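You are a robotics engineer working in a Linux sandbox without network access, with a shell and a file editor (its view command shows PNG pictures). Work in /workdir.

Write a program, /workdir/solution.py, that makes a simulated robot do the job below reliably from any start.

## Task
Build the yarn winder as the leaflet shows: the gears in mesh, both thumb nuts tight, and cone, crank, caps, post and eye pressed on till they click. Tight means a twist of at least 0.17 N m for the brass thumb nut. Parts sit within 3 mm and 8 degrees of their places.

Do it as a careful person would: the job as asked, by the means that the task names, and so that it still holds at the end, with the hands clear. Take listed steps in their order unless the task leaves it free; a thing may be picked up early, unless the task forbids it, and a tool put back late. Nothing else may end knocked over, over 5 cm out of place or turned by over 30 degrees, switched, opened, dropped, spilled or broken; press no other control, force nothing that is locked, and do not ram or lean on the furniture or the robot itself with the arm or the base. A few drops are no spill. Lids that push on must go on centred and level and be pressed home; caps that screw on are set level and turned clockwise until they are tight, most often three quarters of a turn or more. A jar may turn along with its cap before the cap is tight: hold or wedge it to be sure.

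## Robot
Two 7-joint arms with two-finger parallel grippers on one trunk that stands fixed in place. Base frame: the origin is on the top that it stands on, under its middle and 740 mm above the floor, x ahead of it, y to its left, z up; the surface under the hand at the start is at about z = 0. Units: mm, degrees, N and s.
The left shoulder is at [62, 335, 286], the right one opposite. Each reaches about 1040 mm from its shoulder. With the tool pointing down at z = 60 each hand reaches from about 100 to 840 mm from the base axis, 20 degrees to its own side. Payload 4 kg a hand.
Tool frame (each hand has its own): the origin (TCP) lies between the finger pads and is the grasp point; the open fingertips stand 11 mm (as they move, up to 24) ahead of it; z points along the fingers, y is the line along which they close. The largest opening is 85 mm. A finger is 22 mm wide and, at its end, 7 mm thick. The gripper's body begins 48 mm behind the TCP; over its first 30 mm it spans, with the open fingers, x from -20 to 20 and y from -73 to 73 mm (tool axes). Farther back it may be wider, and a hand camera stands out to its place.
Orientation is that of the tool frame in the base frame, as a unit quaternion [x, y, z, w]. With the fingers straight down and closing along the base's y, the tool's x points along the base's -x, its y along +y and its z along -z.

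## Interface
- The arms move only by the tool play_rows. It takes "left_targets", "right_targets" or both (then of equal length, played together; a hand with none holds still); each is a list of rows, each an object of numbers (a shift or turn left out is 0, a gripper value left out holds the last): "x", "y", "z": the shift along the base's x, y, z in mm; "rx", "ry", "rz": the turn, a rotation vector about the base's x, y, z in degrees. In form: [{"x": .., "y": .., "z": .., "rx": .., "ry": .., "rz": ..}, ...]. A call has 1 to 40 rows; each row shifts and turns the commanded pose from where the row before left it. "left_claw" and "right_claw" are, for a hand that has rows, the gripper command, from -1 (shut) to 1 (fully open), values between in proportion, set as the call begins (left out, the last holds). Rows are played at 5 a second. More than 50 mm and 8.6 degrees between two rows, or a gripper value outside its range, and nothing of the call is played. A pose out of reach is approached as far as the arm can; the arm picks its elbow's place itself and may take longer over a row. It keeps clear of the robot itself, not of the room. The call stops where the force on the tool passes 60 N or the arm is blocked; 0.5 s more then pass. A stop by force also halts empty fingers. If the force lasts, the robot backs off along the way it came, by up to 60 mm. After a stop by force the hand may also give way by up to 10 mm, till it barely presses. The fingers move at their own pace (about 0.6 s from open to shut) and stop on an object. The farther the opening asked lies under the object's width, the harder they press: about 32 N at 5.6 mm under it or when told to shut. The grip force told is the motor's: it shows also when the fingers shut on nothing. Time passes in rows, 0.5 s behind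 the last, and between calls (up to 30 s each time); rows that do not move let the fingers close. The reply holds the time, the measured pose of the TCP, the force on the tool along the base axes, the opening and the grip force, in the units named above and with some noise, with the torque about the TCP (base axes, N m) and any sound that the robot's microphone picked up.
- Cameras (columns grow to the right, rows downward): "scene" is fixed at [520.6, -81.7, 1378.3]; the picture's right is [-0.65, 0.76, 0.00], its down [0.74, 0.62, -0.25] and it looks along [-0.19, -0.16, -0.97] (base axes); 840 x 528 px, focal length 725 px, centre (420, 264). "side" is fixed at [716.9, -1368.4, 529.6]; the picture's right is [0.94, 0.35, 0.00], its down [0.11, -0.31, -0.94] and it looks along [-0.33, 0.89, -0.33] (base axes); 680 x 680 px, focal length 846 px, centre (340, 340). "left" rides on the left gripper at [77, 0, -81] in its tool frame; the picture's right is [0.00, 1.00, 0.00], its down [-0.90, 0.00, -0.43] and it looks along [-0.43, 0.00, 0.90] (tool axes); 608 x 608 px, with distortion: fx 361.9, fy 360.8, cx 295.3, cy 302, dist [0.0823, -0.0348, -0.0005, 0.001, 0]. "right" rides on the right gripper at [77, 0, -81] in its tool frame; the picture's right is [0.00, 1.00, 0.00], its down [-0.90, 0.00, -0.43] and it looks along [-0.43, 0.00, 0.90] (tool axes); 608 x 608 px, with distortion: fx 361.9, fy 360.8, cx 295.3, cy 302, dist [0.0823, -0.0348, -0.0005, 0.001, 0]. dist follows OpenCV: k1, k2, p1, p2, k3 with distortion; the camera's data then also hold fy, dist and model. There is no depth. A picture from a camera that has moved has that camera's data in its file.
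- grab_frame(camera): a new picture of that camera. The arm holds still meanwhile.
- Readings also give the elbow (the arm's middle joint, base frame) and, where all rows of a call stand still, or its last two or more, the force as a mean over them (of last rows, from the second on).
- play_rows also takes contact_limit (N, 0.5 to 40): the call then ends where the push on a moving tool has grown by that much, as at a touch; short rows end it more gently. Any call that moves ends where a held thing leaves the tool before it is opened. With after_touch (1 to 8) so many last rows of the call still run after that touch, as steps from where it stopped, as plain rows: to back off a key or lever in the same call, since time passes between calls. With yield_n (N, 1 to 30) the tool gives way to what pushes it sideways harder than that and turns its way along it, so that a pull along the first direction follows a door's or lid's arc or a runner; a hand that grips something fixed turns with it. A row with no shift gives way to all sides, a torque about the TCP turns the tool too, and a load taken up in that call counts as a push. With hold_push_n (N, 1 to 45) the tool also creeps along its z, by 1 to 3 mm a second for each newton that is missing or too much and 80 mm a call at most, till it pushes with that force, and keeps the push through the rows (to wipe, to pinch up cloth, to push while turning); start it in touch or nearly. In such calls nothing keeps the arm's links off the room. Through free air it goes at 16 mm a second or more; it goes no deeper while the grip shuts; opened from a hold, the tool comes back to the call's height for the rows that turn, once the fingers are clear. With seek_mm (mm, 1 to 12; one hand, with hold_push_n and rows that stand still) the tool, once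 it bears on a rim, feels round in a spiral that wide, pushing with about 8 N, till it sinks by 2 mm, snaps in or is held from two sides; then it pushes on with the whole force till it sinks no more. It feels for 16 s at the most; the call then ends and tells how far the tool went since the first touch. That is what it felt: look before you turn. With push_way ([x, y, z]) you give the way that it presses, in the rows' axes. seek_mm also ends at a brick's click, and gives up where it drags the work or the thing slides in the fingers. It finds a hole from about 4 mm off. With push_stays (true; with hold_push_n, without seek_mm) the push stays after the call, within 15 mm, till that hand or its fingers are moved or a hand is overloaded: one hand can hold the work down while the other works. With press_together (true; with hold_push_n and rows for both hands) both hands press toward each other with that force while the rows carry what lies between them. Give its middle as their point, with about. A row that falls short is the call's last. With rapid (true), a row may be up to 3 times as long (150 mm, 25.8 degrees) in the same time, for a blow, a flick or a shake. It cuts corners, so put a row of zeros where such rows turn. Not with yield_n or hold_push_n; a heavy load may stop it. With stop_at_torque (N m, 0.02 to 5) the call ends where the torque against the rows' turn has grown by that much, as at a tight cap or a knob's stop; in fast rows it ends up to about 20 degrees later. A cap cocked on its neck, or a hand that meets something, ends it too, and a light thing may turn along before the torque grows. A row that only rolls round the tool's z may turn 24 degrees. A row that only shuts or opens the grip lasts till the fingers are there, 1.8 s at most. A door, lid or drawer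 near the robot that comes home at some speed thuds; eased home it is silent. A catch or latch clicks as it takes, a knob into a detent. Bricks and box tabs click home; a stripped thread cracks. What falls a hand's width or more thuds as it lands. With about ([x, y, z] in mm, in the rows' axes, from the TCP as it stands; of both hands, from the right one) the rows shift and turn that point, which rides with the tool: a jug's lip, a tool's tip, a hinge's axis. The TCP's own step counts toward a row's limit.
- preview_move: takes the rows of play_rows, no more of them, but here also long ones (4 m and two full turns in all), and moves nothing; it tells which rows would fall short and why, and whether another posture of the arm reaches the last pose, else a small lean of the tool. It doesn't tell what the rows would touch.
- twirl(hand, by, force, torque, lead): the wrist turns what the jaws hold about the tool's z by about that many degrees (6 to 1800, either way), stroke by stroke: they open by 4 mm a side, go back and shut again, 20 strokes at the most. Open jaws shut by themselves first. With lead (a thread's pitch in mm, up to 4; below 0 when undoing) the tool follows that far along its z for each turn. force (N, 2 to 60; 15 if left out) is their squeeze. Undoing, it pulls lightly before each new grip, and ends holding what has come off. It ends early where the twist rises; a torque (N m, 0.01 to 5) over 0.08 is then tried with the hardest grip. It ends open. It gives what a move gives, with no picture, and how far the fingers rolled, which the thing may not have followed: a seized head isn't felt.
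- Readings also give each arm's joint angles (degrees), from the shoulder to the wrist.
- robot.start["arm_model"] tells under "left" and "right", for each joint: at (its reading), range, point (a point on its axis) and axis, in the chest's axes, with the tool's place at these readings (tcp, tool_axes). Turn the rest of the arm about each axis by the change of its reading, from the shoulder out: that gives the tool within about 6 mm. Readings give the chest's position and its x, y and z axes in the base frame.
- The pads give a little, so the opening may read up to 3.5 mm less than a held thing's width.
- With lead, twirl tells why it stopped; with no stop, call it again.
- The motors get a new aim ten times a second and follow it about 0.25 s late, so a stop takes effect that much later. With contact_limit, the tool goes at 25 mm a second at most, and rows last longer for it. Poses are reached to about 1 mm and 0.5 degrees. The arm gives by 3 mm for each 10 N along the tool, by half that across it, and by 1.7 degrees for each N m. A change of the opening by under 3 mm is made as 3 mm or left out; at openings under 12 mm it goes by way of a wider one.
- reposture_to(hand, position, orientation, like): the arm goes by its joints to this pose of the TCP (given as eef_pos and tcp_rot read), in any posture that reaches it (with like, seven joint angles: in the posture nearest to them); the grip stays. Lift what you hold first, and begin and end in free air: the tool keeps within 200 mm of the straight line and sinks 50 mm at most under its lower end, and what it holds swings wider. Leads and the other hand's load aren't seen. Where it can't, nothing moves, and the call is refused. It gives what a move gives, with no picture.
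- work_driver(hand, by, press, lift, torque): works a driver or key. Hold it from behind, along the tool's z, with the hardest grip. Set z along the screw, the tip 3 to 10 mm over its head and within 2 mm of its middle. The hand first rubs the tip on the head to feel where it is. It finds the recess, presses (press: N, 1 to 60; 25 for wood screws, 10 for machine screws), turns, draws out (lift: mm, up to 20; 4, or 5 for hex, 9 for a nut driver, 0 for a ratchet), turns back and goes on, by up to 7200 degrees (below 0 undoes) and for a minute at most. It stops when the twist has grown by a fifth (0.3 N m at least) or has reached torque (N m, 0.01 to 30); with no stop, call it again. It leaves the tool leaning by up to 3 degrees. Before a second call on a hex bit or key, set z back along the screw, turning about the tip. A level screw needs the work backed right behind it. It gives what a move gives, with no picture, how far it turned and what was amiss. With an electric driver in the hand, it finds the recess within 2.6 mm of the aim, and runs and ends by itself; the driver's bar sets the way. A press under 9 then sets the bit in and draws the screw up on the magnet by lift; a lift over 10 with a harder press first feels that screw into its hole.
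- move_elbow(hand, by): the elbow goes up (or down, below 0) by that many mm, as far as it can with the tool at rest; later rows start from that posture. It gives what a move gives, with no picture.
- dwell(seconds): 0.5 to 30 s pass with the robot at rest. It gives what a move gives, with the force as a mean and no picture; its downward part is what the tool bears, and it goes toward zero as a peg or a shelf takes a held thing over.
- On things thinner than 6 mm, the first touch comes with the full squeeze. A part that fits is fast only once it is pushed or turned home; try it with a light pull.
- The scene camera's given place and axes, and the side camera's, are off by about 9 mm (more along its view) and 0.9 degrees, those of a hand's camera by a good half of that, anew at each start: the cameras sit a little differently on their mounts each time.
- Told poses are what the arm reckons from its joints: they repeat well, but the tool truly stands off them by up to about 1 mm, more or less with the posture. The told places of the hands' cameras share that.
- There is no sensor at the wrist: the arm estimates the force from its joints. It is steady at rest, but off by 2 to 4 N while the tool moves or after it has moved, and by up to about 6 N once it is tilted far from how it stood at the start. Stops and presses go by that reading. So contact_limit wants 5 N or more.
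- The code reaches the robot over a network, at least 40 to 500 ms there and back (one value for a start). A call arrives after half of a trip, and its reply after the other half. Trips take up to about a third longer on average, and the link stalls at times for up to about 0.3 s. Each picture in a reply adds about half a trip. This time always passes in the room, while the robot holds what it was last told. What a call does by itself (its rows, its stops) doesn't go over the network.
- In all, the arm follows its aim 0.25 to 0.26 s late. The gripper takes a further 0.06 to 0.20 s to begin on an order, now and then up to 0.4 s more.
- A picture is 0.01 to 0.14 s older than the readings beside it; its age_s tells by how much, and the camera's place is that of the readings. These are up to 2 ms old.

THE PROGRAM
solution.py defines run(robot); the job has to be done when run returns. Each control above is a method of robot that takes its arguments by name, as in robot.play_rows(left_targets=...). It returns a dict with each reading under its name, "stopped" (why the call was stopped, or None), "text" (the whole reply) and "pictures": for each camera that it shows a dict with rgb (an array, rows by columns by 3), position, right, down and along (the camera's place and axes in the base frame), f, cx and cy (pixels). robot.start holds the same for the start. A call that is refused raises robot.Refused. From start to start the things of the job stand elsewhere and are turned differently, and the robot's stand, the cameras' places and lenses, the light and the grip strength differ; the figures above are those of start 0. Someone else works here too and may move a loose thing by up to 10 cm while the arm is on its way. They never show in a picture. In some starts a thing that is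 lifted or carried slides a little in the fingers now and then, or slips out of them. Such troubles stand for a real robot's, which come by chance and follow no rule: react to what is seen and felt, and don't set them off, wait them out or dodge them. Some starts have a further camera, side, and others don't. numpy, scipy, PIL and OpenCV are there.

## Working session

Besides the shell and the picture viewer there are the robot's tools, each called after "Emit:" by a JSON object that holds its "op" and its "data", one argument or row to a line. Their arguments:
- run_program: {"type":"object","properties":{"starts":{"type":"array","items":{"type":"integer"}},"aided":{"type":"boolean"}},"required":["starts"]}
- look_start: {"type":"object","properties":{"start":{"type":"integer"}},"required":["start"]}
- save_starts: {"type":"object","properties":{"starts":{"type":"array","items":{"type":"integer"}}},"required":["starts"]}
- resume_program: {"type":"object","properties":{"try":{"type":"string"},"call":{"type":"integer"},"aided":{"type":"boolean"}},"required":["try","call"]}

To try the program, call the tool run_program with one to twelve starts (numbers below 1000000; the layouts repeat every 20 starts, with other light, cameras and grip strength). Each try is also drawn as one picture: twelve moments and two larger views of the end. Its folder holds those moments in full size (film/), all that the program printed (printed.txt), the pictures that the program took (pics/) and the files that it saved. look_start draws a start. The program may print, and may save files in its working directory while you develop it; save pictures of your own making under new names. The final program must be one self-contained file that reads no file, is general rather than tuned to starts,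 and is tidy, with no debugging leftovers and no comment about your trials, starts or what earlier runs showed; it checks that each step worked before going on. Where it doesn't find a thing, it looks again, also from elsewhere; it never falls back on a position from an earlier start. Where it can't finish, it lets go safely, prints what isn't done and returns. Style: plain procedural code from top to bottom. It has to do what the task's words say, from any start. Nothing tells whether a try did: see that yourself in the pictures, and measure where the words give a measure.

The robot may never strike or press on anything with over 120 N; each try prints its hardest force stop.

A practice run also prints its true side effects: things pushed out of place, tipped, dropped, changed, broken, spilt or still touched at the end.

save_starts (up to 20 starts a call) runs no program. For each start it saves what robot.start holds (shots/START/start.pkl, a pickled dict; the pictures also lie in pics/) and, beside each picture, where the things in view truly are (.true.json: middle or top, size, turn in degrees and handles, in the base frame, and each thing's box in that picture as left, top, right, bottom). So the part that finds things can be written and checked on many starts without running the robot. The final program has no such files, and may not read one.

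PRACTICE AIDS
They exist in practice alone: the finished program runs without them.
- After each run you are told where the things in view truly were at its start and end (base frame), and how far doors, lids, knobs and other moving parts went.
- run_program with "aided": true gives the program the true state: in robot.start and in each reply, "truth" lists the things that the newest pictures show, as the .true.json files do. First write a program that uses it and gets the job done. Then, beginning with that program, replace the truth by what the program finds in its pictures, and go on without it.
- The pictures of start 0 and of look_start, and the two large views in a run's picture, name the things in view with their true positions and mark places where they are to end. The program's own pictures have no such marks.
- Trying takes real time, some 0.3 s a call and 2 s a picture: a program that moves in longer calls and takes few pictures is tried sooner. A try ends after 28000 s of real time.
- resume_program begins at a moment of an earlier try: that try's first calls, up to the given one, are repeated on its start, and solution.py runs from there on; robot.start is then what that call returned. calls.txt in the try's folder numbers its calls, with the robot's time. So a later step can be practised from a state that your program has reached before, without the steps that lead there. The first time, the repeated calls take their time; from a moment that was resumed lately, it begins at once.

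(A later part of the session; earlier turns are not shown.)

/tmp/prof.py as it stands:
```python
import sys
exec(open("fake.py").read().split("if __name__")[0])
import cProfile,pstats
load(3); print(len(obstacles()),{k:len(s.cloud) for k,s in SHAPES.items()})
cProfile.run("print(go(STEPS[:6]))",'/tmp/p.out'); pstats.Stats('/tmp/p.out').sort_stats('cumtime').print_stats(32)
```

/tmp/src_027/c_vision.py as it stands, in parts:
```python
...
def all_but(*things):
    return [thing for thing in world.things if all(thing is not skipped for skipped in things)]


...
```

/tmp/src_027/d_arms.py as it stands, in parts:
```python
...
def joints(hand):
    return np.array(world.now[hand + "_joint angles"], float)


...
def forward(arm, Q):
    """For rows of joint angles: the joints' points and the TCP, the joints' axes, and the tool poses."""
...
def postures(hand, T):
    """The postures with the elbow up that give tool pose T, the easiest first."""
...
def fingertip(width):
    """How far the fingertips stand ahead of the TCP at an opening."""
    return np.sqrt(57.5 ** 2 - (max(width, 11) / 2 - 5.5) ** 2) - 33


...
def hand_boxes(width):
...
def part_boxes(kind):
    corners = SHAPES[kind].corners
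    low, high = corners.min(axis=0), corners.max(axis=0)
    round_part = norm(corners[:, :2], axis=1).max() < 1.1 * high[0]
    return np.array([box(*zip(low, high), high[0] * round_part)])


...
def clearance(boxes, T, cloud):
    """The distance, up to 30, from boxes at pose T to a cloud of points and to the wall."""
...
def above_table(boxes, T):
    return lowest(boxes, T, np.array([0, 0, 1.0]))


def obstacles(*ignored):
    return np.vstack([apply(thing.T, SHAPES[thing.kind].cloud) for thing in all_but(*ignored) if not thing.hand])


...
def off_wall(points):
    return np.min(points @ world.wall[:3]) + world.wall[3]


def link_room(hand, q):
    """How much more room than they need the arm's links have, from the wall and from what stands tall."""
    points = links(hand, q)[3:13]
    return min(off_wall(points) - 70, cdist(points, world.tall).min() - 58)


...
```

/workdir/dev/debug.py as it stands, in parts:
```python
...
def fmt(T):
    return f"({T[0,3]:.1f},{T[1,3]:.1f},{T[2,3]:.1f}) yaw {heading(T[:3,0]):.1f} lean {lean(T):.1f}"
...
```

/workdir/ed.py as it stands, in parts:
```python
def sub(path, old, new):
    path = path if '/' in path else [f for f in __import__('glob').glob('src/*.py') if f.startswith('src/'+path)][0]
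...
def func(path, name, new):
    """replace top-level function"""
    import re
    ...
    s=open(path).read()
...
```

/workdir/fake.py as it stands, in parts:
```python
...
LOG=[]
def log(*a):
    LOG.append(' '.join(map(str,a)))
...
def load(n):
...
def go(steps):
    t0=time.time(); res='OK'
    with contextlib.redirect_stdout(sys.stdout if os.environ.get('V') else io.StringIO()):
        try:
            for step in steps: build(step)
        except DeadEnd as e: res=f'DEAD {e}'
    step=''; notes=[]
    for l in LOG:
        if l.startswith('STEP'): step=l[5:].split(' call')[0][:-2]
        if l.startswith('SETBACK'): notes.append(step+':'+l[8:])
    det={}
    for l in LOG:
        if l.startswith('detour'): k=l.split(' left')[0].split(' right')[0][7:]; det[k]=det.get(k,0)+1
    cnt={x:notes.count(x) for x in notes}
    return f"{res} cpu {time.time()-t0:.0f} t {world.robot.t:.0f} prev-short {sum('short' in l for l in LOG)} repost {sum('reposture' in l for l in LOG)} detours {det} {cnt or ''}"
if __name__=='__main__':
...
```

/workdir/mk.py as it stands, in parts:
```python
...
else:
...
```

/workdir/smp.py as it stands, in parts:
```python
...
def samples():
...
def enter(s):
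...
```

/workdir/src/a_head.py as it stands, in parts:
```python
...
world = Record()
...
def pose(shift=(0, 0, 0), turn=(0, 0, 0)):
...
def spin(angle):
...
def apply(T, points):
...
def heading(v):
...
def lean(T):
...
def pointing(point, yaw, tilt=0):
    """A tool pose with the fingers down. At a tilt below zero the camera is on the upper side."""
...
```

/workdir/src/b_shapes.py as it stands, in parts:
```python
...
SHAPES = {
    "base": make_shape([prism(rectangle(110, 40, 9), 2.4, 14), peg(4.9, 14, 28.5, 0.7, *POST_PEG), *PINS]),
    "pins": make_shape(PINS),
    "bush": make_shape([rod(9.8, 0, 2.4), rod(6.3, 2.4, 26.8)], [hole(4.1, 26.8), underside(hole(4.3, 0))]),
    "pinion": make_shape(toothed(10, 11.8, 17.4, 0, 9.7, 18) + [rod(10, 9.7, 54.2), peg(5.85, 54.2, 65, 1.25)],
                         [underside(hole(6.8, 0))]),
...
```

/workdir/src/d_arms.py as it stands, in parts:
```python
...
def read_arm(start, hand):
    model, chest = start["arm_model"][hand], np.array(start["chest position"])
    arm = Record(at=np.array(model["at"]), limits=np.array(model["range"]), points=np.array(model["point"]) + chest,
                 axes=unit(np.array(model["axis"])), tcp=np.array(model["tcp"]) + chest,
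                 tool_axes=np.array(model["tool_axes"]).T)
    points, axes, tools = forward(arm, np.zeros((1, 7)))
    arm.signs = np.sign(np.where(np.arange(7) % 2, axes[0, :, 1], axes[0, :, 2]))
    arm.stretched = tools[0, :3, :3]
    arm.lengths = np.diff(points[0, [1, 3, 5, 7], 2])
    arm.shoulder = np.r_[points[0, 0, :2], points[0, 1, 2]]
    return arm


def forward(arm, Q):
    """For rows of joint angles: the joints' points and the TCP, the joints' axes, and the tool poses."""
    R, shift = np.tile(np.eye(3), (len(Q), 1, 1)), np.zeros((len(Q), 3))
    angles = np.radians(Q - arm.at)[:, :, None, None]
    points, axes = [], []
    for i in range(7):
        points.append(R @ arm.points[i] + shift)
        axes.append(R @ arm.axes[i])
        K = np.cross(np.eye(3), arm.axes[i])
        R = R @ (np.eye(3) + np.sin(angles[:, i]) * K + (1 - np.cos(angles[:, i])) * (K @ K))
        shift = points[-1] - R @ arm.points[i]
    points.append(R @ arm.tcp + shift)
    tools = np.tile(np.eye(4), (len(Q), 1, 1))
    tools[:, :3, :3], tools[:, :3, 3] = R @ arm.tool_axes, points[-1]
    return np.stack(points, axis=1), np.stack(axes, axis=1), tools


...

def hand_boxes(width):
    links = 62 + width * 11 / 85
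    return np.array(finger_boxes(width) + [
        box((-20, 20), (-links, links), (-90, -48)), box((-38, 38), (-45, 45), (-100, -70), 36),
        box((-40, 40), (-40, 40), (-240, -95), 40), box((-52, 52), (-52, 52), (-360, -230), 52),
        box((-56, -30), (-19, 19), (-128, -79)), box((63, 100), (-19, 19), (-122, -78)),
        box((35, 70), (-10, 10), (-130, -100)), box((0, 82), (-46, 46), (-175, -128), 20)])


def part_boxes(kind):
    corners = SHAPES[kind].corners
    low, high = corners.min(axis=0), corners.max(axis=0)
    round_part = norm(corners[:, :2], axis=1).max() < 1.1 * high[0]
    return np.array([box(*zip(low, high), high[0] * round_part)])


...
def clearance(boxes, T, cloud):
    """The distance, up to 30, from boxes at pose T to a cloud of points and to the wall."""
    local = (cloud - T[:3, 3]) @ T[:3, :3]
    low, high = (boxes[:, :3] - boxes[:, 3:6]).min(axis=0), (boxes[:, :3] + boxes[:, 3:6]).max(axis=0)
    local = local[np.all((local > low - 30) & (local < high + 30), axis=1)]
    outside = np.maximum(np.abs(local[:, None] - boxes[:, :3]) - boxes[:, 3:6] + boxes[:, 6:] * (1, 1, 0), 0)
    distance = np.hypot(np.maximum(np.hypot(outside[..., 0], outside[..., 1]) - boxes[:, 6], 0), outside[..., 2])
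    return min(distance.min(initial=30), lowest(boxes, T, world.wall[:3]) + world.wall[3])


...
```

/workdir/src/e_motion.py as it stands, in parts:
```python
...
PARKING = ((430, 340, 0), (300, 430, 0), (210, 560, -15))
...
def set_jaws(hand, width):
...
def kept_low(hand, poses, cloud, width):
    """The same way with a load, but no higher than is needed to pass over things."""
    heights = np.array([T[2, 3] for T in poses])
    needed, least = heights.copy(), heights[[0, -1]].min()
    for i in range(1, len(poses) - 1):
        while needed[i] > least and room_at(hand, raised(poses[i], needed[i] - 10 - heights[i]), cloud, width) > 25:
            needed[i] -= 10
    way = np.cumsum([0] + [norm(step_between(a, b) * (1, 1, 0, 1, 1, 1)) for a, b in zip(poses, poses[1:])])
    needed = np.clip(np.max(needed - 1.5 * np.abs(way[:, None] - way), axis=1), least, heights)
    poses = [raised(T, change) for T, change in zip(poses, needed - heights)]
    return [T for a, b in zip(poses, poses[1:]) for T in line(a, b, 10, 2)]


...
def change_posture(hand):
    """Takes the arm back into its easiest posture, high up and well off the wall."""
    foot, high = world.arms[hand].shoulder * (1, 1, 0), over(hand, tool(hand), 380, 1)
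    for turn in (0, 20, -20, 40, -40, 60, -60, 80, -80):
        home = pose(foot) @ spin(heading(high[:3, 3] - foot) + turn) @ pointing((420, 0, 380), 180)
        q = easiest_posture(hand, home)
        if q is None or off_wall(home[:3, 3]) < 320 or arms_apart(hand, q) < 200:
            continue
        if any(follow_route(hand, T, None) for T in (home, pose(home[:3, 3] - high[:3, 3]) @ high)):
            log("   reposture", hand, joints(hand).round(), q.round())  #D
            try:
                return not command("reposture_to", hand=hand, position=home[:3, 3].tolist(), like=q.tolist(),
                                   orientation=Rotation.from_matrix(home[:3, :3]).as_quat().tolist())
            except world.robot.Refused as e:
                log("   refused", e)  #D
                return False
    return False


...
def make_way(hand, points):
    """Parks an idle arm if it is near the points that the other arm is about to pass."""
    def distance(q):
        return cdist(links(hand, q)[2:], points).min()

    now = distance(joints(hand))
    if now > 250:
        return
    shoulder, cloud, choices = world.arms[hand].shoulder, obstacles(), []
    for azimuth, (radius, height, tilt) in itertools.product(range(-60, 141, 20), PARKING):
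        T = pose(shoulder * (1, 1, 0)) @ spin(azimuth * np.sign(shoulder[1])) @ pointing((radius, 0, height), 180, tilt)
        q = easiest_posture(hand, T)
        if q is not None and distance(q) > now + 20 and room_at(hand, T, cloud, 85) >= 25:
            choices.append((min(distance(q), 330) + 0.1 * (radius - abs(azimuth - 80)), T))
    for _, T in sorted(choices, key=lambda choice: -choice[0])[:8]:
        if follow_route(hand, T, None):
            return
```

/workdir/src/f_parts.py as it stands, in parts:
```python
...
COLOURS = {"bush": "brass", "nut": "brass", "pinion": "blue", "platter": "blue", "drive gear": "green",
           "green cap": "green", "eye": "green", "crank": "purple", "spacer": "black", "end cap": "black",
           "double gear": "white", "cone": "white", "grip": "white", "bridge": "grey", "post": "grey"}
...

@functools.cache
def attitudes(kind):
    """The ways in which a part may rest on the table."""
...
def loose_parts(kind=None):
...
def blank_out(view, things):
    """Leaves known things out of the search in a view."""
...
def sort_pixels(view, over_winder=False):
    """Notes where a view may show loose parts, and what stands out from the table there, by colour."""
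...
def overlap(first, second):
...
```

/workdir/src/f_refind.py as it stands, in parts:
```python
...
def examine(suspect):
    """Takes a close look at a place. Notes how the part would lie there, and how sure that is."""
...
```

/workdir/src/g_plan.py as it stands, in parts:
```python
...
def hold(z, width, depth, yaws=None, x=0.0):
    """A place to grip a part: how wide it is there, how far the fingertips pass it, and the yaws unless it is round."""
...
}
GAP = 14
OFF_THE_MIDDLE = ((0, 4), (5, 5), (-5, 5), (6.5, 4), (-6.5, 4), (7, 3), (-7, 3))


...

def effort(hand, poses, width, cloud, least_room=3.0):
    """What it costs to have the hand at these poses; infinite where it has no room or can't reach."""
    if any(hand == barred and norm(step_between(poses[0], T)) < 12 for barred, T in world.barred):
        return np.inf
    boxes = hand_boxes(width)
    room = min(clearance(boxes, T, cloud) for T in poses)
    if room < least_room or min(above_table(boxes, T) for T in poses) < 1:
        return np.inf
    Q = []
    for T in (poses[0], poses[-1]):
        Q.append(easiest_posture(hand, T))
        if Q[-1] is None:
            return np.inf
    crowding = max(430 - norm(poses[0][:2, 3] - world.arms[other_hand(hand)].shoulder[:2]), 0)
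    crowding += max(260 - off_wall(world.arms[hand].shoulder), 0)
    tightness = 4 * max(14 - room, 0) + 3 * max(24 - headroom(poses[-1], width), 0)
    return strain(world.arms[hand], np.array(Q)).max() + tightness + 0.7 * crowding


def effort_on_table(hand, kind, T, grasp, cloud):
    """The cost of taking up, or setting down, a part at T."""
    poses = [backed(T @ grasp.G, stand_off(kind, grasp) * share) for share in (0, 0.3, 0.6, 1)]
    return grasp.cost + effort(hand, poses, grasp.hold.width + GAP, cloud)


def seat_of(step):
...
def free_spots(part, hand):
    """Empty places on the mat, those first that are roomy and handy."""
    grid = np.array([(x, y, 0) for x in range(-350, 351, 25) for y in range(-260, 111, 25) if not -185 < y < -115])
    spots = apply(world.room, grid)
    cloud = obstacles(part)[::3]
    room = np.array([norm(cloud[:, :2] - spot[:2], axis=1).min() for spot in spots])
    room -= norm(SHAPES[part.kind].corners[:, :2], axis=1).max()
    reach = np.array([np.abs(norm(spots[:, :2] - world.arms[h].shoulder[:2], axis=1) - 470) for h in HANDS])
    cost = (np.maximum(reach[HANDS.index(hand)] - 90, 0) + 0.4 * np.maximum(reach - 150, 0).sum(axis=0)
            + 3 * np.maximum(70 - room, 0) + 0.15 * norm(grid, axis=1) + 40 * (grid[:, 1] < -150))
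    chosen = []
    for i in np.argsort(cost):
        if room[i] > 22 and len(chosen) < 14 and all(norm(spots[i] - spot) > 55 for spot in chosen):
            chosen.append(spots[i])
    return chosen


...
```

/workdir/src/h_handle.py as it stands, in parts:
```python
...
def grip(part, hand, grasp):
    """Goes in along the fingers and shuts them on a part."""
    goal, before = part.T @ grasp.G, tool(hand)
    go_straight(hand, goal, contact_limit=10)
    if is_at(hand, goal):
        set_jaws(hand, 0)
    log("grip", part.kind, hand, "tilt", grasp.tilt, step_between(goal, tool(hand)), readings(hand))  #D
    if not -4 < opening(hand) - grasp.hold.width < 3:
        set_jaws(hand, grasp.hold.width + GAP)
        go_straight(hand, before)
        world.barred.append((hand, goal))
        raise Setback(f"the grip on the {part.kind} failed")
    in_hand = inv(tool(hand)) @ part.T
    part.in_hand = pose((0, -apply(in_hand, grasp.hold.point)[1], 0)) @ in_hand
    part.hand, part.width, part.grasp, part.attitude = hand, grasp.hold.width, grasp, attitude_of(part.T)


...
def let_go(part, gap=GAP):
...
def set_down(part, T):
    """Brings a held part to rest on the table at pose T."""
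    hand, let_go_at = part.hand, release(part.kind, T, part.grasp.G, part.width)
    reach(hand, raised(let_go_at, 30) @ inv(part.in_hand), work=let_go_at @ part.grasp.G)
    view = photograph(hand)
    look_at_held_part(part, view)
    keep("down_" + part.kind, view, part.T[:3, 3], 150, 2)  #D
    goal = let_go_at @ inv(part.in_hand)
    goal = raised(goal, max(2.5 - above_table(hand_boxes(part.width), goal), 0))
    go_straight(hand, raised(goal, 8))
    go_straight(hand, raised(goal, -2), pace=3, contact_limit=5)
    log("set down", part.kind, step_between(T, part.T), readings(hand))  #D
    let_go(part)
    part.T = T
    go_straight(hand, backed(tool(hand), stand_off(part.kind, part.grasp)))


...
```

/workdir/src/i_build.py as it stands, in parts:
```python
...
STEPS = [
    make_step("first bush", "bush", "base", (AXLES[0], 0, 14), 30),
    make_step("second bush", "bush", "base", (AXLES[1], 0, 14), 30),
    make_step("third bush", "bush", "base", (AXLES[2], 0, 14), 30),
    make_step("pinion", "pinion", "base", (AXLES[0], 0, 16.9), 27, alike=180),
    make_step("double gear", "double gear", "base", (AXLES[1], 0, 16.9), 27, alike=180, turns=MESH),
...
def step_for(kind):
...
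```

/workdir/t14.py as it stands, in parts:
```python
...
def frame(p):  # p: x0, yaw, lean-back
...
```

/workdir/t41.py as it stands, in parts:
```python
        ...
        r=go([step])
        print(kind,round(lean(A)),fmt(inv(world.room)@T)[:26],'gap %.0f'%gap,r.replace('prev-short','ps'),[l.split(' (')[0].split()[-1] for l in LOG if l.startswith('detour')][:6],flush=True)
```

```bash
cd /workdir && cat > /tmp/e7.py <<'E'
from ed import *
sub('d_','def hand_boxes(width):','@functools.cache\ndef hand_boxes(width):')
sub('d_','def part_boxes(kind):','@functools.cache\ndef part_boxes(kind):')
sub('d_','''        K = np.cross(np.eye(3), arm.axes[i])
''','''        K = arm.crosses[i]
''')
sub('d_','''    points, axes, tools = forward(arm, np.zeros((1, 7)))
''','''    arm.crosses = [np.cross(np.eye(3), axis) for axis in arm.axes]
    points, axes, tools = forward(arm, np.zeros((1, 7)))
''')
sub('d_','''    local = (cloud - T[:3, 3]) @ T[:3, :3]
    low, high = (boxes[:, :3] - boxes[:, 3:6]).min(axis=0), (boxes[:, :3] + boxes[:, 3:6]).max(axis=0)
    local = local[np.all((local > low - 30) & (local < high + 30), axis=1)]
''','''    low, high = (boxes[:, :3] - boxes[:, 3:6]).min(axis=0), (boxes[:, :3] + boxes[:, 3:6]).max(axis=0)
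    for i in (1, 0, 2):
        along = cloud @ T[:3, i] - T[:3, 3] @ T[:3, i]
        cloud = cloud[(along > low[i] - 30) & (along < high[i] + 30)]
    local = (cloud - T[:3, 3]) @ T[:3, :3]
''')
sub('e_','''    heights = np.array([T[2, 3] for T in poses])
    needed, least''','''    poses = poses[:-1:2] + poses[-1:]
    heights = np.array([T[2, 3] for T in poses])
    needed, least''')
E
python3 /tmp/e7.py; python3 mk.py; OMP_NUM_THREADS=1 python3 /tmp/prof.py | cut -c1-150 | grep -v "^$" | sed -n '2p;12,30p'; cat > t57.py <<'E'
"""offline: fetch the sampled dropped parts (poses from truth-ish fits) in their layouts"""
import sys
exec(open("fake.py").read().split("if __name__")[0])
fits=pickle.load(open('v/fits.pkl','rb'))
for n,(id,kind,T,things) in enumerate(fits):
    if len(sys.argv)==2 and '.' not in sys.argv[1]:
        if n%2!=int(sys.argv[1]): continue
    elif id not in sys.argv[1:]: continue
    load(int(id.split('.')[0])%20); step=step_for(kind)
    base=[T for k,T,fx in things if k=='base'][0]; T=world.base.T@inv(base)@T
    nb=sum(fx and k in COLOURS for k,_,fx in things)
    for s in STEPS[:min(nb,STEPS.index(step))]:
        p=loose_parts(s.kind)[0]; p.T=seat_of(s); world.built[s.name]=p
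    for s in STEPS[nb:STEPS.index(step)]:
        p=loose_parts(s.kind)[0]; world.things=all_but(p)
    for p in loose_parts(kind)[1:]: world.things=all_but(p)
    part=loose_parts(kind)[0]; part.T=T
    for p in loose_parts():
        if p is not part and overlap(p,part): world.things=all_but(p)
    gap=cdist(apply(T,SHAPES[kind].cloud),obstacles(part)).min(); t0=time.time()
    step=Record(**{**vars(step),'on':'base','place':inv(world.base.T)@seat_of(step)})
    r=go([step])
    print(id,kind,fmt(inv(world.base.T)@T),'gap %.0f'%gap,r.replace('prev-short','ps'),[l.split(' (')[0].split()[-1] for l in LOG if l.startswith('detour')][:6],flush=True)
E
cat > t58.py <<'E'
exec(open('smp.py').read())
out=[]
for n,s in enumerate(samples()):
    if n%2!=int(sys.argv[1]) or s['id']=='42.6': continue
    far,close=enter(s); kind=s['kind']
    for v in close: sort_pixels(v,True); blank_out(v,loose_parts())
    look_around=lambda k,p:close
    su=Record(kind=kind,point=np.array(s['truth']['centre'])+(8,-6,3),promise=1); examine(su)
    print(s['id'],kind,s['truth']['tilt'],'lean %.0f d %.1f cert %.1f'%(lean(su.T),norm(apply(su.T,SHAPES[kind].middle)-s['truth']['centre']),su.certainty),end=' | ',flush=True)
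    out.append((s['id'],kind,su.T,s['things']))
pickle.dump(out,open(f'v/fits{sys.argv[1]}.pkl','wb'))
E
(OMP_NUM_THREADS=1 python3 t58.py 0 > /tmp/o0 2>&1 & OMP_NUM_THREADS=1 python3 t58.py 1 > /tmp/o1 2>&1; wait; cat /tmp/o0 /tmp/o1)
```

```text
solution.py 2307 lines
OK cpu 66 t 115 prev-short 0 repost 0 detours {} 
        6    0.000    0.000   42.929    7.155 <string>:1928(fetch)
       12    0.000    0.000   39.926    3.327 <string>:1821(reach)
       12    0.002    0.000   39.926    3.327 <string>:884(travel)
       15    0.007    0.000   38.142    2.543 <string>:844(follow_route)
     2573    6.619    0.003   31.947    0.012 <string>:478(converge)
     1743    0.692    0.000   28.243    0.016 <string>:506(postures)
       72    0.111    0.002   24.568    0.341 <string>:24(walk)
        6    0.000    0.000   23.363    3.894 <string>:2182(put_in)
        9    0.019    0.002   23.311    2.590 <string>:1704(direct_plan)
        6    0.000    0.000   22.757    3.793 <string>:2102(put_on)
      868    0.082    0.000   22.474    0.026 <string>:1652(effort)
        6    0.001    0.000   22.426    3.738 <string>:2048(line_up)
        6    0.001    0.000   19.616    3.269 <string>:1845(take)
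     1585    0.071    0.000   16.059    0.010 <string>:619(easiest_posture)
    16377   11.902    0.001   14.794    0.001 <string>:572(clearance)
    17038    9.248    0.001   13.898    0.001 <string>:461(forward)
       57    0.002    0.000   13.432    0.236 <string>:668(play)
       57    0.005    0.000   13.426    0.236 <string>:637(command)
       57    0.001    0.000   13.257    0.233 <string>:38(play_rows)
41.0 crank 0 lean 0 d 1.5 cert 10.5 | 41.2 end cap 0 lean 0 d 0.8 cert 9.7 | 41.4 platter 0 lean 0 d 1.1 cert 20.8 | 42.1 nut 180 lean 180 d 1.0 cert 18.8 | 42.3 platter 0 lean 0 d 2.0 cert 19.9 | 42.5 double gear 123 lean 123 d 1.3 cert 19.5 | 42.7 pinion 113 lean 113 d 0.8 cert 11.7 | 42.9 bush 98 lean 98 d 0.5 cert 8.4 | 42.11 bush 98 lean 98 d 1.0 cert 6.9 | 46.0 nut 180 lean 180 d 0.4 cert 16.7 | 46.2 spacer 90 lean 90 d 0.9 cert 3.9 | 46.4 crank 0 lean 0 d 1.4 cert 9.3 | 46.7 platter 16 lean 17 d 1.9 cert 15.9 | 58.0 spacer 90 lean 90 d 0.4 cert 9.5 | 58.2 bridge 2 lean 2 d 0.3 cert 10.5 | 58.4 nut 180 lean 178 d 0.4 cert 17.8 | 58.6 crank 90 lean 90 d 0.8 cert 11.5 | 58.8 drive gear 3 lean 3 d 0.7 cert 18.0 | 41.1 nut 180 lean 180 d 1.2 cert 15.4 | 41.3 grip 180 lean 0 d 0.6 cert 10.2 | 42.0 grip 0 lean 0 d 0.1 cert 13.5 | 42.2 spacer 0 lean 0 d 0.6 cert 4.6 | 42.4 spacer 90 lean 90 d 0.7 cert 8.7 | 42.8 end cap 180 lean 180 d 0.8 cert 11.0 | 42.10 bush 0 lean 0 d 0.8 cert 15.5 | 42.12 bridge 180 lean 0 d 1.8 cert 12.1 | 46.1 nut 0 lean 0 d 0.6 cert 16.0 | 46.3 end cap 180 lean 180 d 1.0 cert 7.7 | 46.6 bridge 37 lean 32 d 1.0 cert 3.4 | 46.8 spacer 90 lean 90 d 1.6 cert 6.3 | 58.1 nut 180 lean 180 d 1.2 cert 15.0 | 58.3 pinion 101 lean 101 d 0.8 cert 10.2 | 58.5 double gear 0 lean 0 d 1.5 cert 28.2 | 58.7 spacer 90 lean 90 d 0.8 cert 11.0 | 58.9 grip 0 lean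 0 d 0.9 cert 14.5 | 
```

```bash
cd /workdir && python3 -c "
import pickle
a=pickle.load(open('v/fits0.pkl','rb'))+pickle.load(open('v/fits1.pkl','rb')); a.sort(key=lambda f:[int(x) for x in f[0].split('.')]); pickle.dump(a,open('v/fits.pkl','wb'))"; ls v/map*; (OMP_NUM_THREADS=1 python3 t57.py 0 > /tmp/o0 2>&1 & OMP_NUM_THREADS=1 python3 t57.py 1 > /tmp/o1 2>&1; wait; cat /tmp/o0 /tmp/o1 | sort -k1,1V | cut -c1-260)
```

```text
v/map0.pkl
v/map1.pkl
v/map10.pkl
v/map17.pkl
v/map18.pkl
v/map2.pkl
v/map3.pkl
v/map30.pkl
v/map4.pkl
v/map5.pkl
v/map6.pkl
v/map7.pkl
v/map8.pkl
v/map9.pkl
41.0 crank (125.7,-44.1,0.1) yaw 12.4 lean 0.0 gap 6 OK cpu 9 t 42 ps 0 repost 0 detours {'crank': 1}  ['15']
41.1 nut (-8.1,-201.8,14.4) yaw 28.9 lean 180.0 gap 1 DEAD the first nut could not be built in cpu 93 t 0 ps 0 repost 0 detours {} {'first nut:no hand can get at the nut': 10, 'first nut :no hand can get at the nut': 6} []
41.2 end cap (78.2,54.5,0.3) yaw 89.5 lean 0.0 gap 8 OK cpu 2 t 15 ps 0 repost 0 detours {}  []
41.3 grip (93.2,53.1,0.1) yaw 89.5 lean 0.0 gap 4 OK cpu 3 t 16 ps 0 repost 0 detours {}  []
41.4 platter (-170.7,-10.7,0.4) yaw 89.5 lean 0.0 gap 33 OK cpu 4 t 22 ps 0 repost 0 detours {}  []
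42.0 grip (49.3,17.6,14.6) yaw 90.1 lean 0.0 gap 2 OK cpu 8 t 27 ps 0 repost 0 detours {}  []
42.1 nut (50.4,70.7,15.3) yaw 39.1 lean 180.0 gap 2 OK cpu 20 t 78 ps 9 repost 1 detours {'nut': 2}  ['-150', '-75']
42.2 spacer (-70.4,-9.4,14.7) yaw 90.1 lean 0.0 gap 1 OK cpu 10 t 23 ps 0 repost 0 detours {}  []
42.3 platter (-191.7,-128.3,-0.1) yaw 90.1 lean 0.0 gap 99 OK cpu 3 t 22 ps 0 repost 0 detours {}  []
42.4 spacer (-54.4,38.5,22.8) yaw 107.8 lean 90.0 gap 1 OK cpu 14 t 35 ps 0 repost 0 detours {'spacer': 1}  ['-75']
42.5 double gear (-175.4,110.2,28.5) yaw -17.0 lean 123.0 gap 11 OK cpu 15 t 78 ps 0 repost 0 detours {'double gear': 2}  ['-120', '-90']
42.7 pinion (-46.5,45.8,31.0) yaw -133.4 lean 112.8 gap 1 OK cpu 35 t 73 ps 0 repost 0 detours {'pinion': 2}  ['-105', '-75']
42.8 end cap (150.2,-17.6,13.4) yaw -170.4 lean 180.0 gap 32 OK cpu 15 t 55 ps 0 repost 0 detours {'end cap': 2}  ['120', '75']
42.9 bush (-179.2,-66.4,10.6) yaw 168.4 lean 98.2 gap 30 OK cpu 23 t 47 ps 6 repost 0 detours {'bush': 2} {'first bush:the grip on the bush failed': 1} ['45', '-60']
42.10 bush (-155.9,-186.5,0.5) yaw 90.1 lean 0.0 gap 19 OK cpu 5 t 25 ps 0 repost 0 detours {}  []
42.11 bush (-104.3,62.2,10.6) yaw 141.7 lean 98.2 gap 17 OK cpu 28 t 67 ps 0 repost 0 detours {'bush': 2}  ['-105', '-75']
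42.12 bridge (28.4,9.3,13.9) yaw 95.6 lean 0.0 gap 2 OK cpu 8 t 42 ps 0 repost 0 detours {'bridge': 1}  ['0']
IndexError: list index out of range
IndexError: list index out of range
Traceback (most recent call last):
Traceback (most recent call last):
  File "/workdir/t57.py", line 13, in <module>
  File "/workdir/t57.py", line 13, in <module>
    p=loose_parts(s.kind)[0]; p.T=seat_of(s); world.built[s.name]=p
```

```bash
cd /workdir && sed -i 's/p=loose_parts(s.kind)\[0\]; p.T=seat_of(s)/p=(loose_parts(s.kind) or [add_thing(s.kind,None)])[0]; p.T=seat_of(s)/; s/p=loose_parts(s.kind)\[0\]; world.things=all_but(p)/world.things=all_but(*loose_parts(s.kind)[:1])/; s/part=loose_parts(kind)\[0\]; part.T=T/part=(loose_parts(kind) or [add_thing(kind,T)])[0]; part.T=T/' t57.py; (OMP_NUM_THREADS=1 python3 t57.py 46.0 46.1 46.2 46.3 46.4 46.6 46.7 46.8 58.0 > /tmp/o0 2>&1 & OMP_NUM_THREADS=1 python3 t57.py 58.{1..9} > /tmp/o1 2>&1; wait; cat /tmp/o0 /tmp/o1 | sort -k1,1V | cut -c1-260); V=1 python3 t57.py 42.1 42.9 | cut -c1-200
```

```text
46.0 nut (179.8,135.3,15.0) yaw -159.4 lean 180.0 gap 31 OK cpu 31 t 63 ps 0 repost 0 detours {'nut': 2}  ['-150', '-60']
46.1 nut (-55.2,-32.2,14.2) yaw 90.3 lean 0.0 gap 1 OK cpu 6 t 24 ps 0 repost 0 detours {}  []
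46.2 spacer (-36.1,50.9,8.2) yaw -137.0 lean 90.0 gap 8 DEAD the first spacer could not be built in cpu 42 t 0 ps 0 repost 0 detours {} {'first spacer:no hand can get at the spacer': 10, 'first spacer :no hand can get at the spacer': 6} []
46.3 end cap (319.6,150.3,13.4) yaw 90.9 lean 180.0 gap 98 OK cpu 35 t 56 ps 0 repost 0 detours {'end cap': 2}  ['120', '60']
46.4 crank (173.7,-25.4,0.9) yaw 28.8 lean 0.0 gap 11 OK cpu 2 t 22 ps 0 repost 0 detours {}  []
46.6 bridge (21.2,-6.1,47.8) yaw -100.2 lean 32.3 gap 1 DEAD the bridge could not be built in cpu 20 t 27 ps 0 repost 0 detours {'bridge': 1} {'bridge:no hand can get at the bridge': 10, 'bridge :no hand can get at the bridge': 6} ['0']
46.7 platter (-128.7,-24.7,8.6) yaw 139.4 lean 16.7 gap 2 OK cpu 6 t 31 ps 0 repost 0 detours {'platter': 1}  ['-15']
46.8 spacer (-103.6,-0.3,22.3) yaw -154.0 lean 90.0 gap 1 OK cpu 22 t 70 ps 0 repost 0 detours {'spacer': 3}  ['90', '-90', '-75']
58.0 spacer (-6.9,16.7,22.3) yaw -55.0 lean 90.0 gap 1 OK cpu 17 t 43 ps 0 repost 0 detours {'spacer': 1}  ['45']
58.1 nut (-68.1,-80.4,14.5) yaw 0.6 lean 180.0 gap 28 OK cpu 36 t 58 ps 0 repost 0 detours {'nut': 2}  ['-150', '60']
58.2 bridge (15.2,31.6,15.7) yaw 134.0 lean 2.1 gap 1 DEAD the bridge could not be built in cpu 37 t 25 ps 0 repost 0 detours {'bridge': 1} {'bridge:no hand can get at the bridge': 10, 'bridge :no hand can get at the bridge': 6} ['0']
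58.3 pinion (-38.4,5.0,34.3) yaw -34.8 lean 100.9 gap 1 OK cpu 20 t 38 ps 6 repost 0 detours {'pinion': 1}  ['-75']
58.4 nut (41.3,144.9,14.2) yaw 72.1 lean 177.7 gap 2 OK cpu 18 t 63 ps 0 repost 0 detours {'nut': 2}  ['-150', '60']
58.5 double gear (-215.9,-113.8,-0.0) yaw -126.3 lean 0.1 gap 16 OK cpu 16 t 37 ps 0 repost 0 detours {'double gear': 1}  ['15']
58.6 crank (113.2,56.5,14.1) yaw -31.7 lean 90.0 gap 21 OK cpu 6 t 37 ps 0 repost 0 detours {'crank': 1}  ['60']
58.7 spacer (-91.9,-146.2,8.2) yaw -30.4 lean 90.0 gap 7 OK cpu 29 t 94 ps 0 repost 0 detours {'spacer': 2}  ['90', '-60']
58.8 drive gear (50.7,-0.0,24.8) yaw -158.1 lean 3.2 gap 0 OK cpu 9 t 23 ps 0 repost 0 detours {}  []
58.9 grip (199.0,44.2,0.2) yaw 45.2 lean 0.0 gap 80 OK cpu 11 t 27 ps 0 repost 0 detours {}  []
    STEP first nut 0 call 0
    detour nut left -150 (442.0,-255.4,14.9) yaw -50.9 lean 180.0 to (261.1,-55.2,12.1) yaw -50.0 lean 90.0
    grip nut left tilt -150 [-0.  0. -0. -0. -0. -0.] 
    set down nut [-0.   0.   5.5  0.   0.   0. ] 
    detour nut right -75 (261.1,-55.2,12.1) yaw -50.0 lean 90.0 to (311.0,-5.1,-0.4) yaw -40.0 lean 0.0
       preview: short: reach
       preview: short: reach
       preview: short: reach
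       preview: short: reach
       preview: short: reach
       preview: short: reach
       preview: short: reach
       preview: short: reach
       reposture right [-72.  26.  78.  78. -26.  96.  27.] [-122.   15.   -3.   76.    1.   89.   -1.]
       preview: short: reach
    grip nut right tilt -75 [-0. -0. -0.  0. -0. -0.] 
    set down nut [-0.  -0.   5.  24.2  2.1  0. ] 
    grip nut right tilt 0 [-0. -0. -0.  0. -0. -0.] 
    hover [-0.  0. 15. -0. -0. -0.] 
42.1 nut (50.4,70.7,15.3) yaw 39.1 lean 180.0 gap 2 OK cpu 44 t 78 ps 9 repost 1 detours {'nut': 2}  ['-150', '-75']
    STEP first bush 0 call 0
    detour bush left 45 (304.7,-26.0,10.2) yaw 78.5 lean 98.2 to (310.9,44.9,-0.4) yaw 20.0 lean 0.0
       preview: short: reach
       preview: short: reach
       preview: short: reach
       preview: short: reach
       preview: short: reach
       stopped: play_rows short: reach
    grip bush left tilt 45 [ 6.9 33.7 25.8  0.   0.  -0. ] 
first bush: the grip on the bush failed
    SETBACK the grip on the bush failed
    STEP first bush 1 call 11
    detour bush right -60 (304.7,-26.0,10.2) yaw 78.5 lean 98.2 to (310.9,44.9,-0.4) yaw -160.0 lean 0.0
    grip bush right tilt -60 [-0. -0. -0.  0. -0.  0.] 
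    set down bush [ 0.  -0.  -0.2 -2.7  7.4  0. ] 
    LINKS right -17 [116.5  51.4  25.6 140.  -63.5 -35.8 -20.3]
    grip bush right tilt 0 [-0. -0. -0.  0. -0. -0.] 
    hover [-0.  0. 33. -0. -0. -0.] 
42.9 bush (-179.2,-66.4,10.6) yaw 168.4 lean 98.2 gap 30 OK cpu 23 t 47 ps 6 repost 0 detours {'bush': 2} {'first bush:the grip on the bush failed': 1} ['45', '-60']
```

```bash
cd /workdir && V=1 python3 t57.py 58.2 | cut -c1-200 | head -12; cat t32.py | head -40
```

```text
    STEP bridge 0 call 0
    detour bridge right 0 (367.6,-82.7,15.0) yaw 89.1 lean 2.1 to (505.0,-419.2,-0.7) yaw -20.0 lean 0.0
       elbow left [  7.  23. -41.  64.  16.  98. 129.] 129 to [  7.  23. -41.  64.  16.  98. 129.] 129
       elbow left [ -1.  19. -50.  65.  17. 100. 105.] 135 to [ -1.  19. -50.  65.  17. 100. 105.] 135
       elbow left [-14.  15. -64.  67.  18. 102.  81.] 139 to [-14.  15. -64.  67.  18. 102.  81.] 139
    grip bridge right tilt 0 [-0. -0. -0.  0. -0. -0.] 
    set down bridge [-0.   0.  -0.8 -0.  -0.  -0. ] 
bridge: no hand can get at the bridge
    SETBACK no hand can get at the bridge
    STEP bridge 1 call 24
bridge: no hand can get at the bridge
    SETBACK no hand can get at the bridge
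import sys
exec(open("fake.py").read().split("if __name__")[0])
def why(hand,goal,width):
    cloud=obstacles(); print('start',fmt(tool(hand)),joints(hand).round(),'goal',fmt(goal),'room',room_at(hand,goal,cloud,width),'other',fmt(tool(other_hand(hand))))
    for legs in list(routes(hand,goal,cloud,width))[::2][:10]:
        print('  route',[fmt(l[-1])[:22] for l in legs],[round(min(room_at(hand,T,cloud,width) for T in l)) for l in legs],is_free(hand,[tool(hand)]+sum(legs,[]),cloud,width))
_reach=reach
class Stop(Exception): pass
def reach(hand,goal,width=None,work=None):
    try: _reach(hand,goal,width,work)
    except Setback:
        sys.stdout=sys.__stdout__
        print(LOG[-4:]); why(hand,goal,max(opening(hand),width or 0)); raise Stop
for n in sys.argv[1].split(','):
    load(int(n))
    try: print(go(STEPS))
    except Stop: pass
```

```bash
cd /workdir && cat > /tmp/e8.py <<'E'
from ed import *
func('g_','grasps','''
def fit_fingers(place, aim, T, own, near):
    """How the fingers get round a part: less deep, off the middle or less open where they would touch something."""
    side = 1 if (T @ aim)[2, 0] > 0 else -1
    for gap, (shift, depth) in itertools.product((14, 7), [(0, place.depth), (0, 0.75 * place.depth), *SCANT_GRIPS]):
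        G = aim @ pose((side * shift, 0, depth - fingertip(place.width)))
        parted = [hand_boxes(place.width + 4), hand_boxes(place.width + gap)]
        if (above_table(hand_boxes(place.width), T @ G) > 1.3 and all(clearance(boxes, T @ G, own) > 0.8 for boxes in parted)
                and all(clearance(boxes, T @ G, near) > 2.2 for boxes in parted)):
            cost = 3 * abs(place.depth - depth) + 2 * abs(shift) + 5 * (14 - gap)
            return Record(hold=place, G=G, opening=place.width + gap, cost=cost)
    return None


def grasps(kind, holds, T, tilts, cloud=None):
    """Ways to grip a part that rests at T: records with the hold, the opening and the tool's pose in the part's frame."""
    result, own, level = [], apply(T, SHAPES[kind].cloud), heading(T[2, :2])
    near = own[:0] if cloud is None else cloud[cdist(cloud, own[::10]).min(axis=1) < 60]
    for rank, place in enumerate(holds):
        yaws = place.yaws or (range(0, 360, 15) if abs(T[2, 2]) > 0.97 else (level, level + 180))
        for yaw, tilt in itertools.product(yaws, tilts):
            aim = pointing(place.point, yaw, tilt)
            if place.endwise:
                aim, tilt = pose(place.point) @ spin(level + tilt) @ pose(turn=(yaw, 0, 0)), 90
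            roll = abs((T @ aim)[2, 1])
            grasp = fit_fingers(place, aim, T, own, near) if roll < 0.7 and lean(T @ aim) > 117 else None
            if grasp:
                grasp.tilt, grasp.cost = tilt, grasp.cost + 30 * rank + 200 * max(roll - 0.2, 0)
                result.append(grasp)
    return result
''')
sub('g_','''GAP = 14
OFF_THE_MIDDLE = ((0, 4), (5, 5), (-5, 5), (6.5, 4), (-6.5, 4), (7, 3), (-7, 3))
''','''SCANT_GRIPS = ((5, 5), (0, 4), (-5, 5), (6.5, 4), (0, 3), (-6.5, 4), (7, 3), (-7, 3))
''')
sub('g_','effort(hand, poses, grasp.hold.width + GAP, cloud)','effort(hand, poses, grasp.opening, cloud, 2.2)')
sub('g_','least_room=3.0):','least_room):')
sub('g_','spots = apply(world.room, grid)','spots = apply(world.room, grid) * (1, 1, 0)')
s=open('src/h_handle.py').read().replace('grasp.hold.width + GAP','grasp.opening'); open('src/h_handle.py','w').write(s)
func('h_','let_go','')
sub('h_','''    let_go(part)
    part.T = T
''','''    part.hand, part.T = None, T
    set_jaws(hand, part.grasp.opening)
''')
E
python3 /tmp/e8.py; grep -n "GAP\|let_go(" src/*.py; python3 mk.py; (OMP_NUM_THREADS=1 python3 t57.py 46.2 46.6 41.1 > /tmp/o0 2>&1 & OMP_NUM_THREADS=1 python3 t57.py 58.2 46.8 42.7 41.0 > /tmp/o1 2>&1; wait; cat /tmp/o0 /tmp/o1 | sort -k1,1V | cut -c1-260)
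```

```text
solution.py 2303 lines
41.0 crank (125.7,-44.1,0.1) yaw 12.4 lean 0.0 gap 6 OK cpu 9 t 42 ps 0 repost 0 detours {'crank': 1}  ['15']
41.1 nut (-8.1,-201.8,14.4) yaw 28.9 lean 180.0 gap 1 DEAD the first nut could not be built in cpu 116 t 0 ps 0 repost 0 detours {} {'first nut:no hand can get at the nut': 10, 'first nut :no hand can get at the nut': 6} []
42.7 pinion (-46.5,45.8,31.0) yaw -133.4 lean 112.8 gap 1 OK cpu 14 t 73 ps 0 repost 0 detours {'pinion': 2}  ['-105', '-75']
46.2 spacer (-36.1,50.9,8.2) yaw -137.0 lean 90.0 gap 8 DEAD the first spacer could not be built in cpu 31 t 0 ps 0 repost 0 detours {} {'first spacer:no hand can get at the spacer': 10, 'first spacer :no hand can get at the spacer': 6} []
46.6 bridge (21.2,-6.1,47.8) yaw -100.2 lean 32.3 gap 1 OK cpu 6 t 38 ps 0 repost 0 detours {'bridge': 1}  ['0']
46.8 spacer (-103.6,-0.3,22.3) yaw -154.0 lean 90.0 gap 1 OK cpu 11 t 63 ps 0 repost 0 detours {'spacer': 2}  ['90', '-75']
58.2 bridge (15.2,31.6,15.7) yaw 134.0 lean 2.1 gap 1 OK cpu 7 t 35 ps 0 repost 0 detours {'bridge': 1}  ['0']
```

```bash
cd /workdir && grep -n "elbow\|refused\|reposture\|LINKS\|SETBACK\|DROP" runs/027_start58/log.txt | cut -c1-210 | head -70; python3 - <<'E'
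import pickle,numpy as np
s=pickle.load(open('shots/18/start.pkl','rb')); print(s['arm_model']['left']['range'], s['arm_model']['right']['range'])
E
```

```text
2:[9s c6 p0]    elbow left [ 28.  58. -31.  56.   8.  88. 130.] 138 to [ 34.  56. -12.  56.  -7.  88. 138.] 183
7:[64s c33 p3]    elbow left [ 81. -24.  22.  75.  20. 113. -30.] 134 to [ 69. -22.  19.  75.  16. 112. -23.] 167
33:[177s c57 p9]    reposture right [ 4. 14. -3. 76.  1. 89. -1.] [ 4. 15. -3. 76.  1. 89. -1.]
34:[188s c65 p9]    reposture right [ 4. 15. -3. 76.  1. 89. -0.] [ 4. 15. -3. 76.  1. 89. -1.]
35:[193s c68 p9]    reposture right [ 4. 15. -3. 76.  1. 89. -0.] [ 4. 15. -3. 76.  1. 89. -1.]
36:[198s c71 p9]    reposture right [ 4. 15. -3. 76.  1. 89. -0.] [ 4. 15. -3. 76.  1. 89. -1.]
41:[220s c78 p11]    reposture right [-26.  14.  15.  76.  -4.  90.   4.] [-38.  15.  -3.  76.   1.  89.  -1.]
78:[377s c138 p24] DROP spacer 16 22 (-2.5,4.3,85.7) yaw 142.5 lean 0.2
79:[379s c139 p24] SETBACK dropped
84:[421s c155 p29] DROP nut 8 11 (-17.2,-7.6,84.8) yaw 45.3 lean 0.7
85:[423s c156 p29] SETBACK dropped
90:[464s c172 p34] DROP bridge 21 29 (13.5,30.3,102.5) yaw 133.1 lean 0.2
91:[465s c173 p34] SETBACK dropped
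96:[531s c199 p39] DROP pinion 10 11 (-31.5,1.0,63.9) yaw 90.5 lean 0.7
97:[533s c200 p39] SETBACK dropped
102:[609s c229 p44] DROP nut 16 28 (19.6,49.1,178.0) yaw -36.9 lean 0.5
104:[610s c230 p44] SETBACK dropped
109:[685s c266 p49] DROP double gear 13 30 (-250.7,-88.4,152.4) yaw 130.3 lean 8.7
111:[686s c267 p49] SETBACK dropped
113:[718s c285 p50]    elbow left [ 81. -29. -54.  91. -31. 106.  64.] 108 to [123. -11. -43.  91. -14.  94.  36.] 149
114:[723s c288 p50]    elbow left [136. -16. -74.  85. -16. 100.  26.] 112 to [148.  -5. -78.  85.  -6.  96.  11.] 193
117:[755s c298 p54] SETBACK a part is not where it was
120:[787s c315 p55] SETBACK the grip on the green cap failed
123:[803s c323 p56] DROP crank 10 19 (201.0,51.3,128.0) yaw -105.8 lean 47.3
125:[805s c324 p56] SETBACK dropped
130:[872s c355 p61] DROP eye 20 23 (-62.3,51.8,164.8) yaw 4.9 lean 12.1
132:[874s c356 p61] SETBACK dropped
135:[916s c367 p64]    reposture left [157.  36. -86.  74.  37. 101. -34.] [-126.   18.   49.   77.  -13.   91.   14.]
136:[916s c367 p64]    refused it found no way there; nothing moved
137:[916s c367 p64] SETBACK the left arm found no way
138:[921s c369 p64]    reposture left [156.  36. -87.  74.  37. 100. -34.] [-126.   18.   49.   77.  -13.   91.   14.]
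139:[921s c369 p64]    refused it found no way there; nothing moved
140:[921s c369 p64] SETBACK the left arm found no way
143:[945s c377 p65] DROP spacer 1 10 (-89.7,-86.2,77.0) yaw 45.2 lean 0.0
144:[946s c378 p65] SETBACK dropped
149:[1001s c394 p70] DROP drive gear 12 14 (49.1,0.5,90.9) yaw 44.3 lean 0.3
150:[1002s c395 p70] SETBACK dropped
153:[1036s c405 p74]    reposture left [156.  36. -86.  74.  37. 100. -34.] [-126.   18.   49.   77.  -13.   91.   14.]
154:[1036s c405 p74]    refused it found no way there; nothing moved
155:[1036s c405 p74] SETBACK the left arm found no way
158:[1060s c413 p75] DROP grip 19 35 (222.9,49.3,136.6) yaw 158.8 lean 2.0
160:[1062s c414 p75] SETBACK dropped
[[-175.0, 175.0], [-126.0, 126.0], [-175.0, 175.0], [2.0, 145.0], [-175.0, 175.0], [-117.0, 117.0], [-175.0, 175.0]] [[-175.0, 175.0], [-126.0, 126.0], [-175.0, 175.0], [2.0, 145.0], [-175.0, 175.0], [-117.0, 117.0], [-175.0, 175.0]]
```

```bash
cd /workdir && sed -n 26,46p runs/027_start58/log.txt | cut -c1-220; cat > /tmp/e9.py <<'E'
from ed import *
func('d_','easiest_posture','''
def is_cut_off(hand, T):
    """Whether pose T lies on the far side of a shoulder that stands too near the wall for the hand to pass."""
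    shoulder, along = world.arms[hand].shoulder, np.cross(world.wall[:3], (0, 0, 1))
    return off_wall(shoulder) < 350 and ((T[:3, 3] - shoulder) @ along) * (shoulder @ along) > 0


def easiest_posture(hand, T):
    """The easiest posture for pose T; None if there is none or it has no room."""
    key = (hand, (T * (50, 50, 50, 0.5)).round().astype(int).tobytes())
    if key not in world.postures:
        easiest = [] if is_cut_off(hand, T) else postures(hand, T)[:1]
        world.postures[key] = next((q for q in easiest if link_room(hand, q) > 0), None)
    return world.postures[key]
''')
sub('e_','''            log("   reposture", hand''','''            if np.abs(joints(hand) - q).max() < 20:
                return True
            log("   reposture", hand''')
sub('e_','range(-60, 141, 20), PARKING','range(-100, 141, 20), PARKING')
E
python3 /tmp/e9.py; python3 mk.py; (OMP_NUM_THREADS=1 timeout 560 python3 -u fake.py 7,0 > /tmp/o0 2>&1 & OMP_NUM_THREADS=1 timeout 560 python3 -u fake.py 18,8 > /tmp/o1 2>&1; wait; cat /tmp/o0 /tmp/o1)
```

```text
[131s c46 p7] found post (202.5,147.2,-0.1) yaw 21.5 lean 0.0 rank 0.35 weight 1.0
[131s c46 p7] found double gear (51.7,165.1,0.1) yaw 18.5 lean 0.0 rank 0.32 weight 0.6
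[146s c48 p8] search 1 ['bush', 'drive gear', 'eye', 'crank', 'grip'] [ 653. -274.    6.] [('grip', 0.17)]
[146s c48 p8] found crank (745.5,-172.2,13.1) yaw -153.9 lean 90.0 rank 0.54 weight 0.7
[146s c48 p8] found grip (648.6,-327.7,0.0) yaw 0.0 lean 0.0 rank 0.53 weight 0.9
[146s c48 p8] found drive gear (545.5,-369.9,-0.2) yaw -52.7 lean 0.0 rank 0.38 weight 0.8
[160s c50 p9] search 2 ['bush', 'eye'] [ 688. -274.    6.] [('eye', 0.26), ('eye', 0.2), ('eye', 0.18)]
[177s c57 p9]    reposture right [ 4. 14. -3. 76.  1. 89. -1.] [ 4. 15. -3. 76.  1. 89. -1.]
[188s c65 p9]    reposture right [ 4. 15. -3. 76.  1. 89. -0.] [ 4. 15. -3. 76.  1. 89. -1.]
[193s c68 p9]    reposture right [ 4. 15. -3. 76.  1. 89. -0.] [ 4. 15. -3. 76.  1. 89. -1.]
[198s c71 p9]    reposture right [ 4. 15. -3. 76.  1. 89. -0.] [ 4. 15. -3. 76.  1. 89. -1.]
[199s c72 p9] search 3 ['bush', 'eye'] [-71. -41.   6.] [('eye', 0.25), ('eye', 0.25), ('eye', 0.24)]
[206s c74 p10] search 4 ['bush', 'eye'] [ 688. -274.    6.] [('eye', 0.25), ('eye', 0.25), ('eye', 0.24)]
[206s c74 p10] found eye (698.7,-257.0,7.8) yaw 55.6 lean 90.0 rank 0.62 weight 3.7
[214s c76 p11] search 5 ['bush'] [ 386. -573.    6.] []
[220s c78 p11]    reposture right [-26.  14.  15.  76.  -4.  90.   4.] [-38.  15.  -3.  76.   1.  89.  -1.]
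[229s c81 p12] search 6 ['bush'] [-124.  -23.    6.] []
[229s c81 p12] found bush (88.4,-46.1,-0.0) yaw 0.0 lean 0.0 rank 0.50 weight 0.7
[229s c81 p12] STEP first bush 0 call 93
[242s c83 p13] look bush [ 0.7  0.4 -0.1  0.   0.   0. ] fit 0.91 share 1.01 score 0.64
[247s c86 p13] grip bush right tilt 0 [-0.9 -0.2 -0.8 -0.2 -0.3  0.1] F [-0.11, -0.59, -1.69] M [-0.04, 0.29, 0.09] w 12.8 g 39.6
solution.py 2312 lines
7 OK cpu 80 t 385 prev-short 0 repost 0 detours {'double gear': 1, 'nut': 1, 'platter': 1, 'cone': 1, 'crank': 1, 'eye': 1} 
0 OK cpu 80 t 477 prev-short 2 repost 0 detours {'cone': 2, 'crank': 1, 'post': 1, 'eye': 1} 
18 OK cpu 68 t 392 prev-short 0 repost 1 detours {'bush': 1, 'cone': 1, 'crank': 1, 'eye': 1} 
8 DEAD the cone could not be built in cpu 108 t 704 prev-short 72 repost 1 detours {'bush': 1, 'spacer': 1, 'cone': 2} {'cone:the cone would not go on': 10, 'cone :the cone would not go on': 6}
```

```bash
cd /workdir && V=1 OMP_NUM_THREADS=1 timeout 560 python3 -u fake.py 8 > /tmp/o1 2>&1; grep -n "STEP cone 0" /tmp/o1; awk '/STEP cone 0/{f=1} f{print; n++} n>36{exit}' /tmp/o1 | cut -c1-200
```

```text
43:    STEP cone 0 call 203
    STEP cone 0 call 203
    detour cone right 90 (-35.6,-135.3,20.8) yaw 132.9 lean 95.7 to (505.2,-208.6,20.8) yaw -67.1 lean 95.7
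       preview: short: reach
       preview: short: reach
       preview: short: reach
       preview: short: reach
       preview: short: reach
       preview: short: reach
       preview: short: reach
       preview: short: reach
       reposture right [-152.   21.  -49.   75.   15.   91.  -14.] [-122.   15.   -3.   76.    1.   89.   -1.]
    grip cone right tilt 90 [-0.  0.  0. -0. -0. -0.] 
    set down cone [-0.  -0.  -1.3  0.  -0.  -0. ] 
    detour cone right 45 (505.2,-208.6,20.8) yaw -67.1 lean 95.7 to (505.2,-208.6,0.0) yaw -40.0 lean 0.0
    grip cone right tilt 45 [-0.  0.  0. -0. -0. -0.] 
    set down cone [-0.  0. -2. -0. -0. -0.] 
    grip cone right tilt 0 [-0. -0. -0.  0. -0. -0.] 
    hover [ 0. -0. 19.  0.  0.  0.] 
       stopped: play_rows short: reach
    hover [ 0. -0. 19.  0.  0.  0.] 
       stopped: play_rows short: reach
    hover [ 0. -0. 19.  0.  0.  0.] 
       stopped: play_rows short: reach
    hover [ 0. -0. 19.  0.  0.  0.] 
       stopped: play_rows short: reach
cone: the cone would not go on
    SETBACK the cone would not go on
    set down cone [-0. -0. -2.  0. -0. -0.] 
    STEP cone 1 call 279
    grip cone right tilt 0 [-0. -0. -0.  0. -0. -0.] 
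    hover [ 0. -0. 19.  0.  0.  0.] 
       stopped: play_rows short: reach
    hover [ 0. -0. 19.  0.  0.  0.] 
       stopped: play_rows short: reach
    hover [ 0. -0. 19.  0.  0.  0.] 
       stopped: play_rows short: reach
    hover [ 0. -0. 19.  0.  0.  0.] 
```

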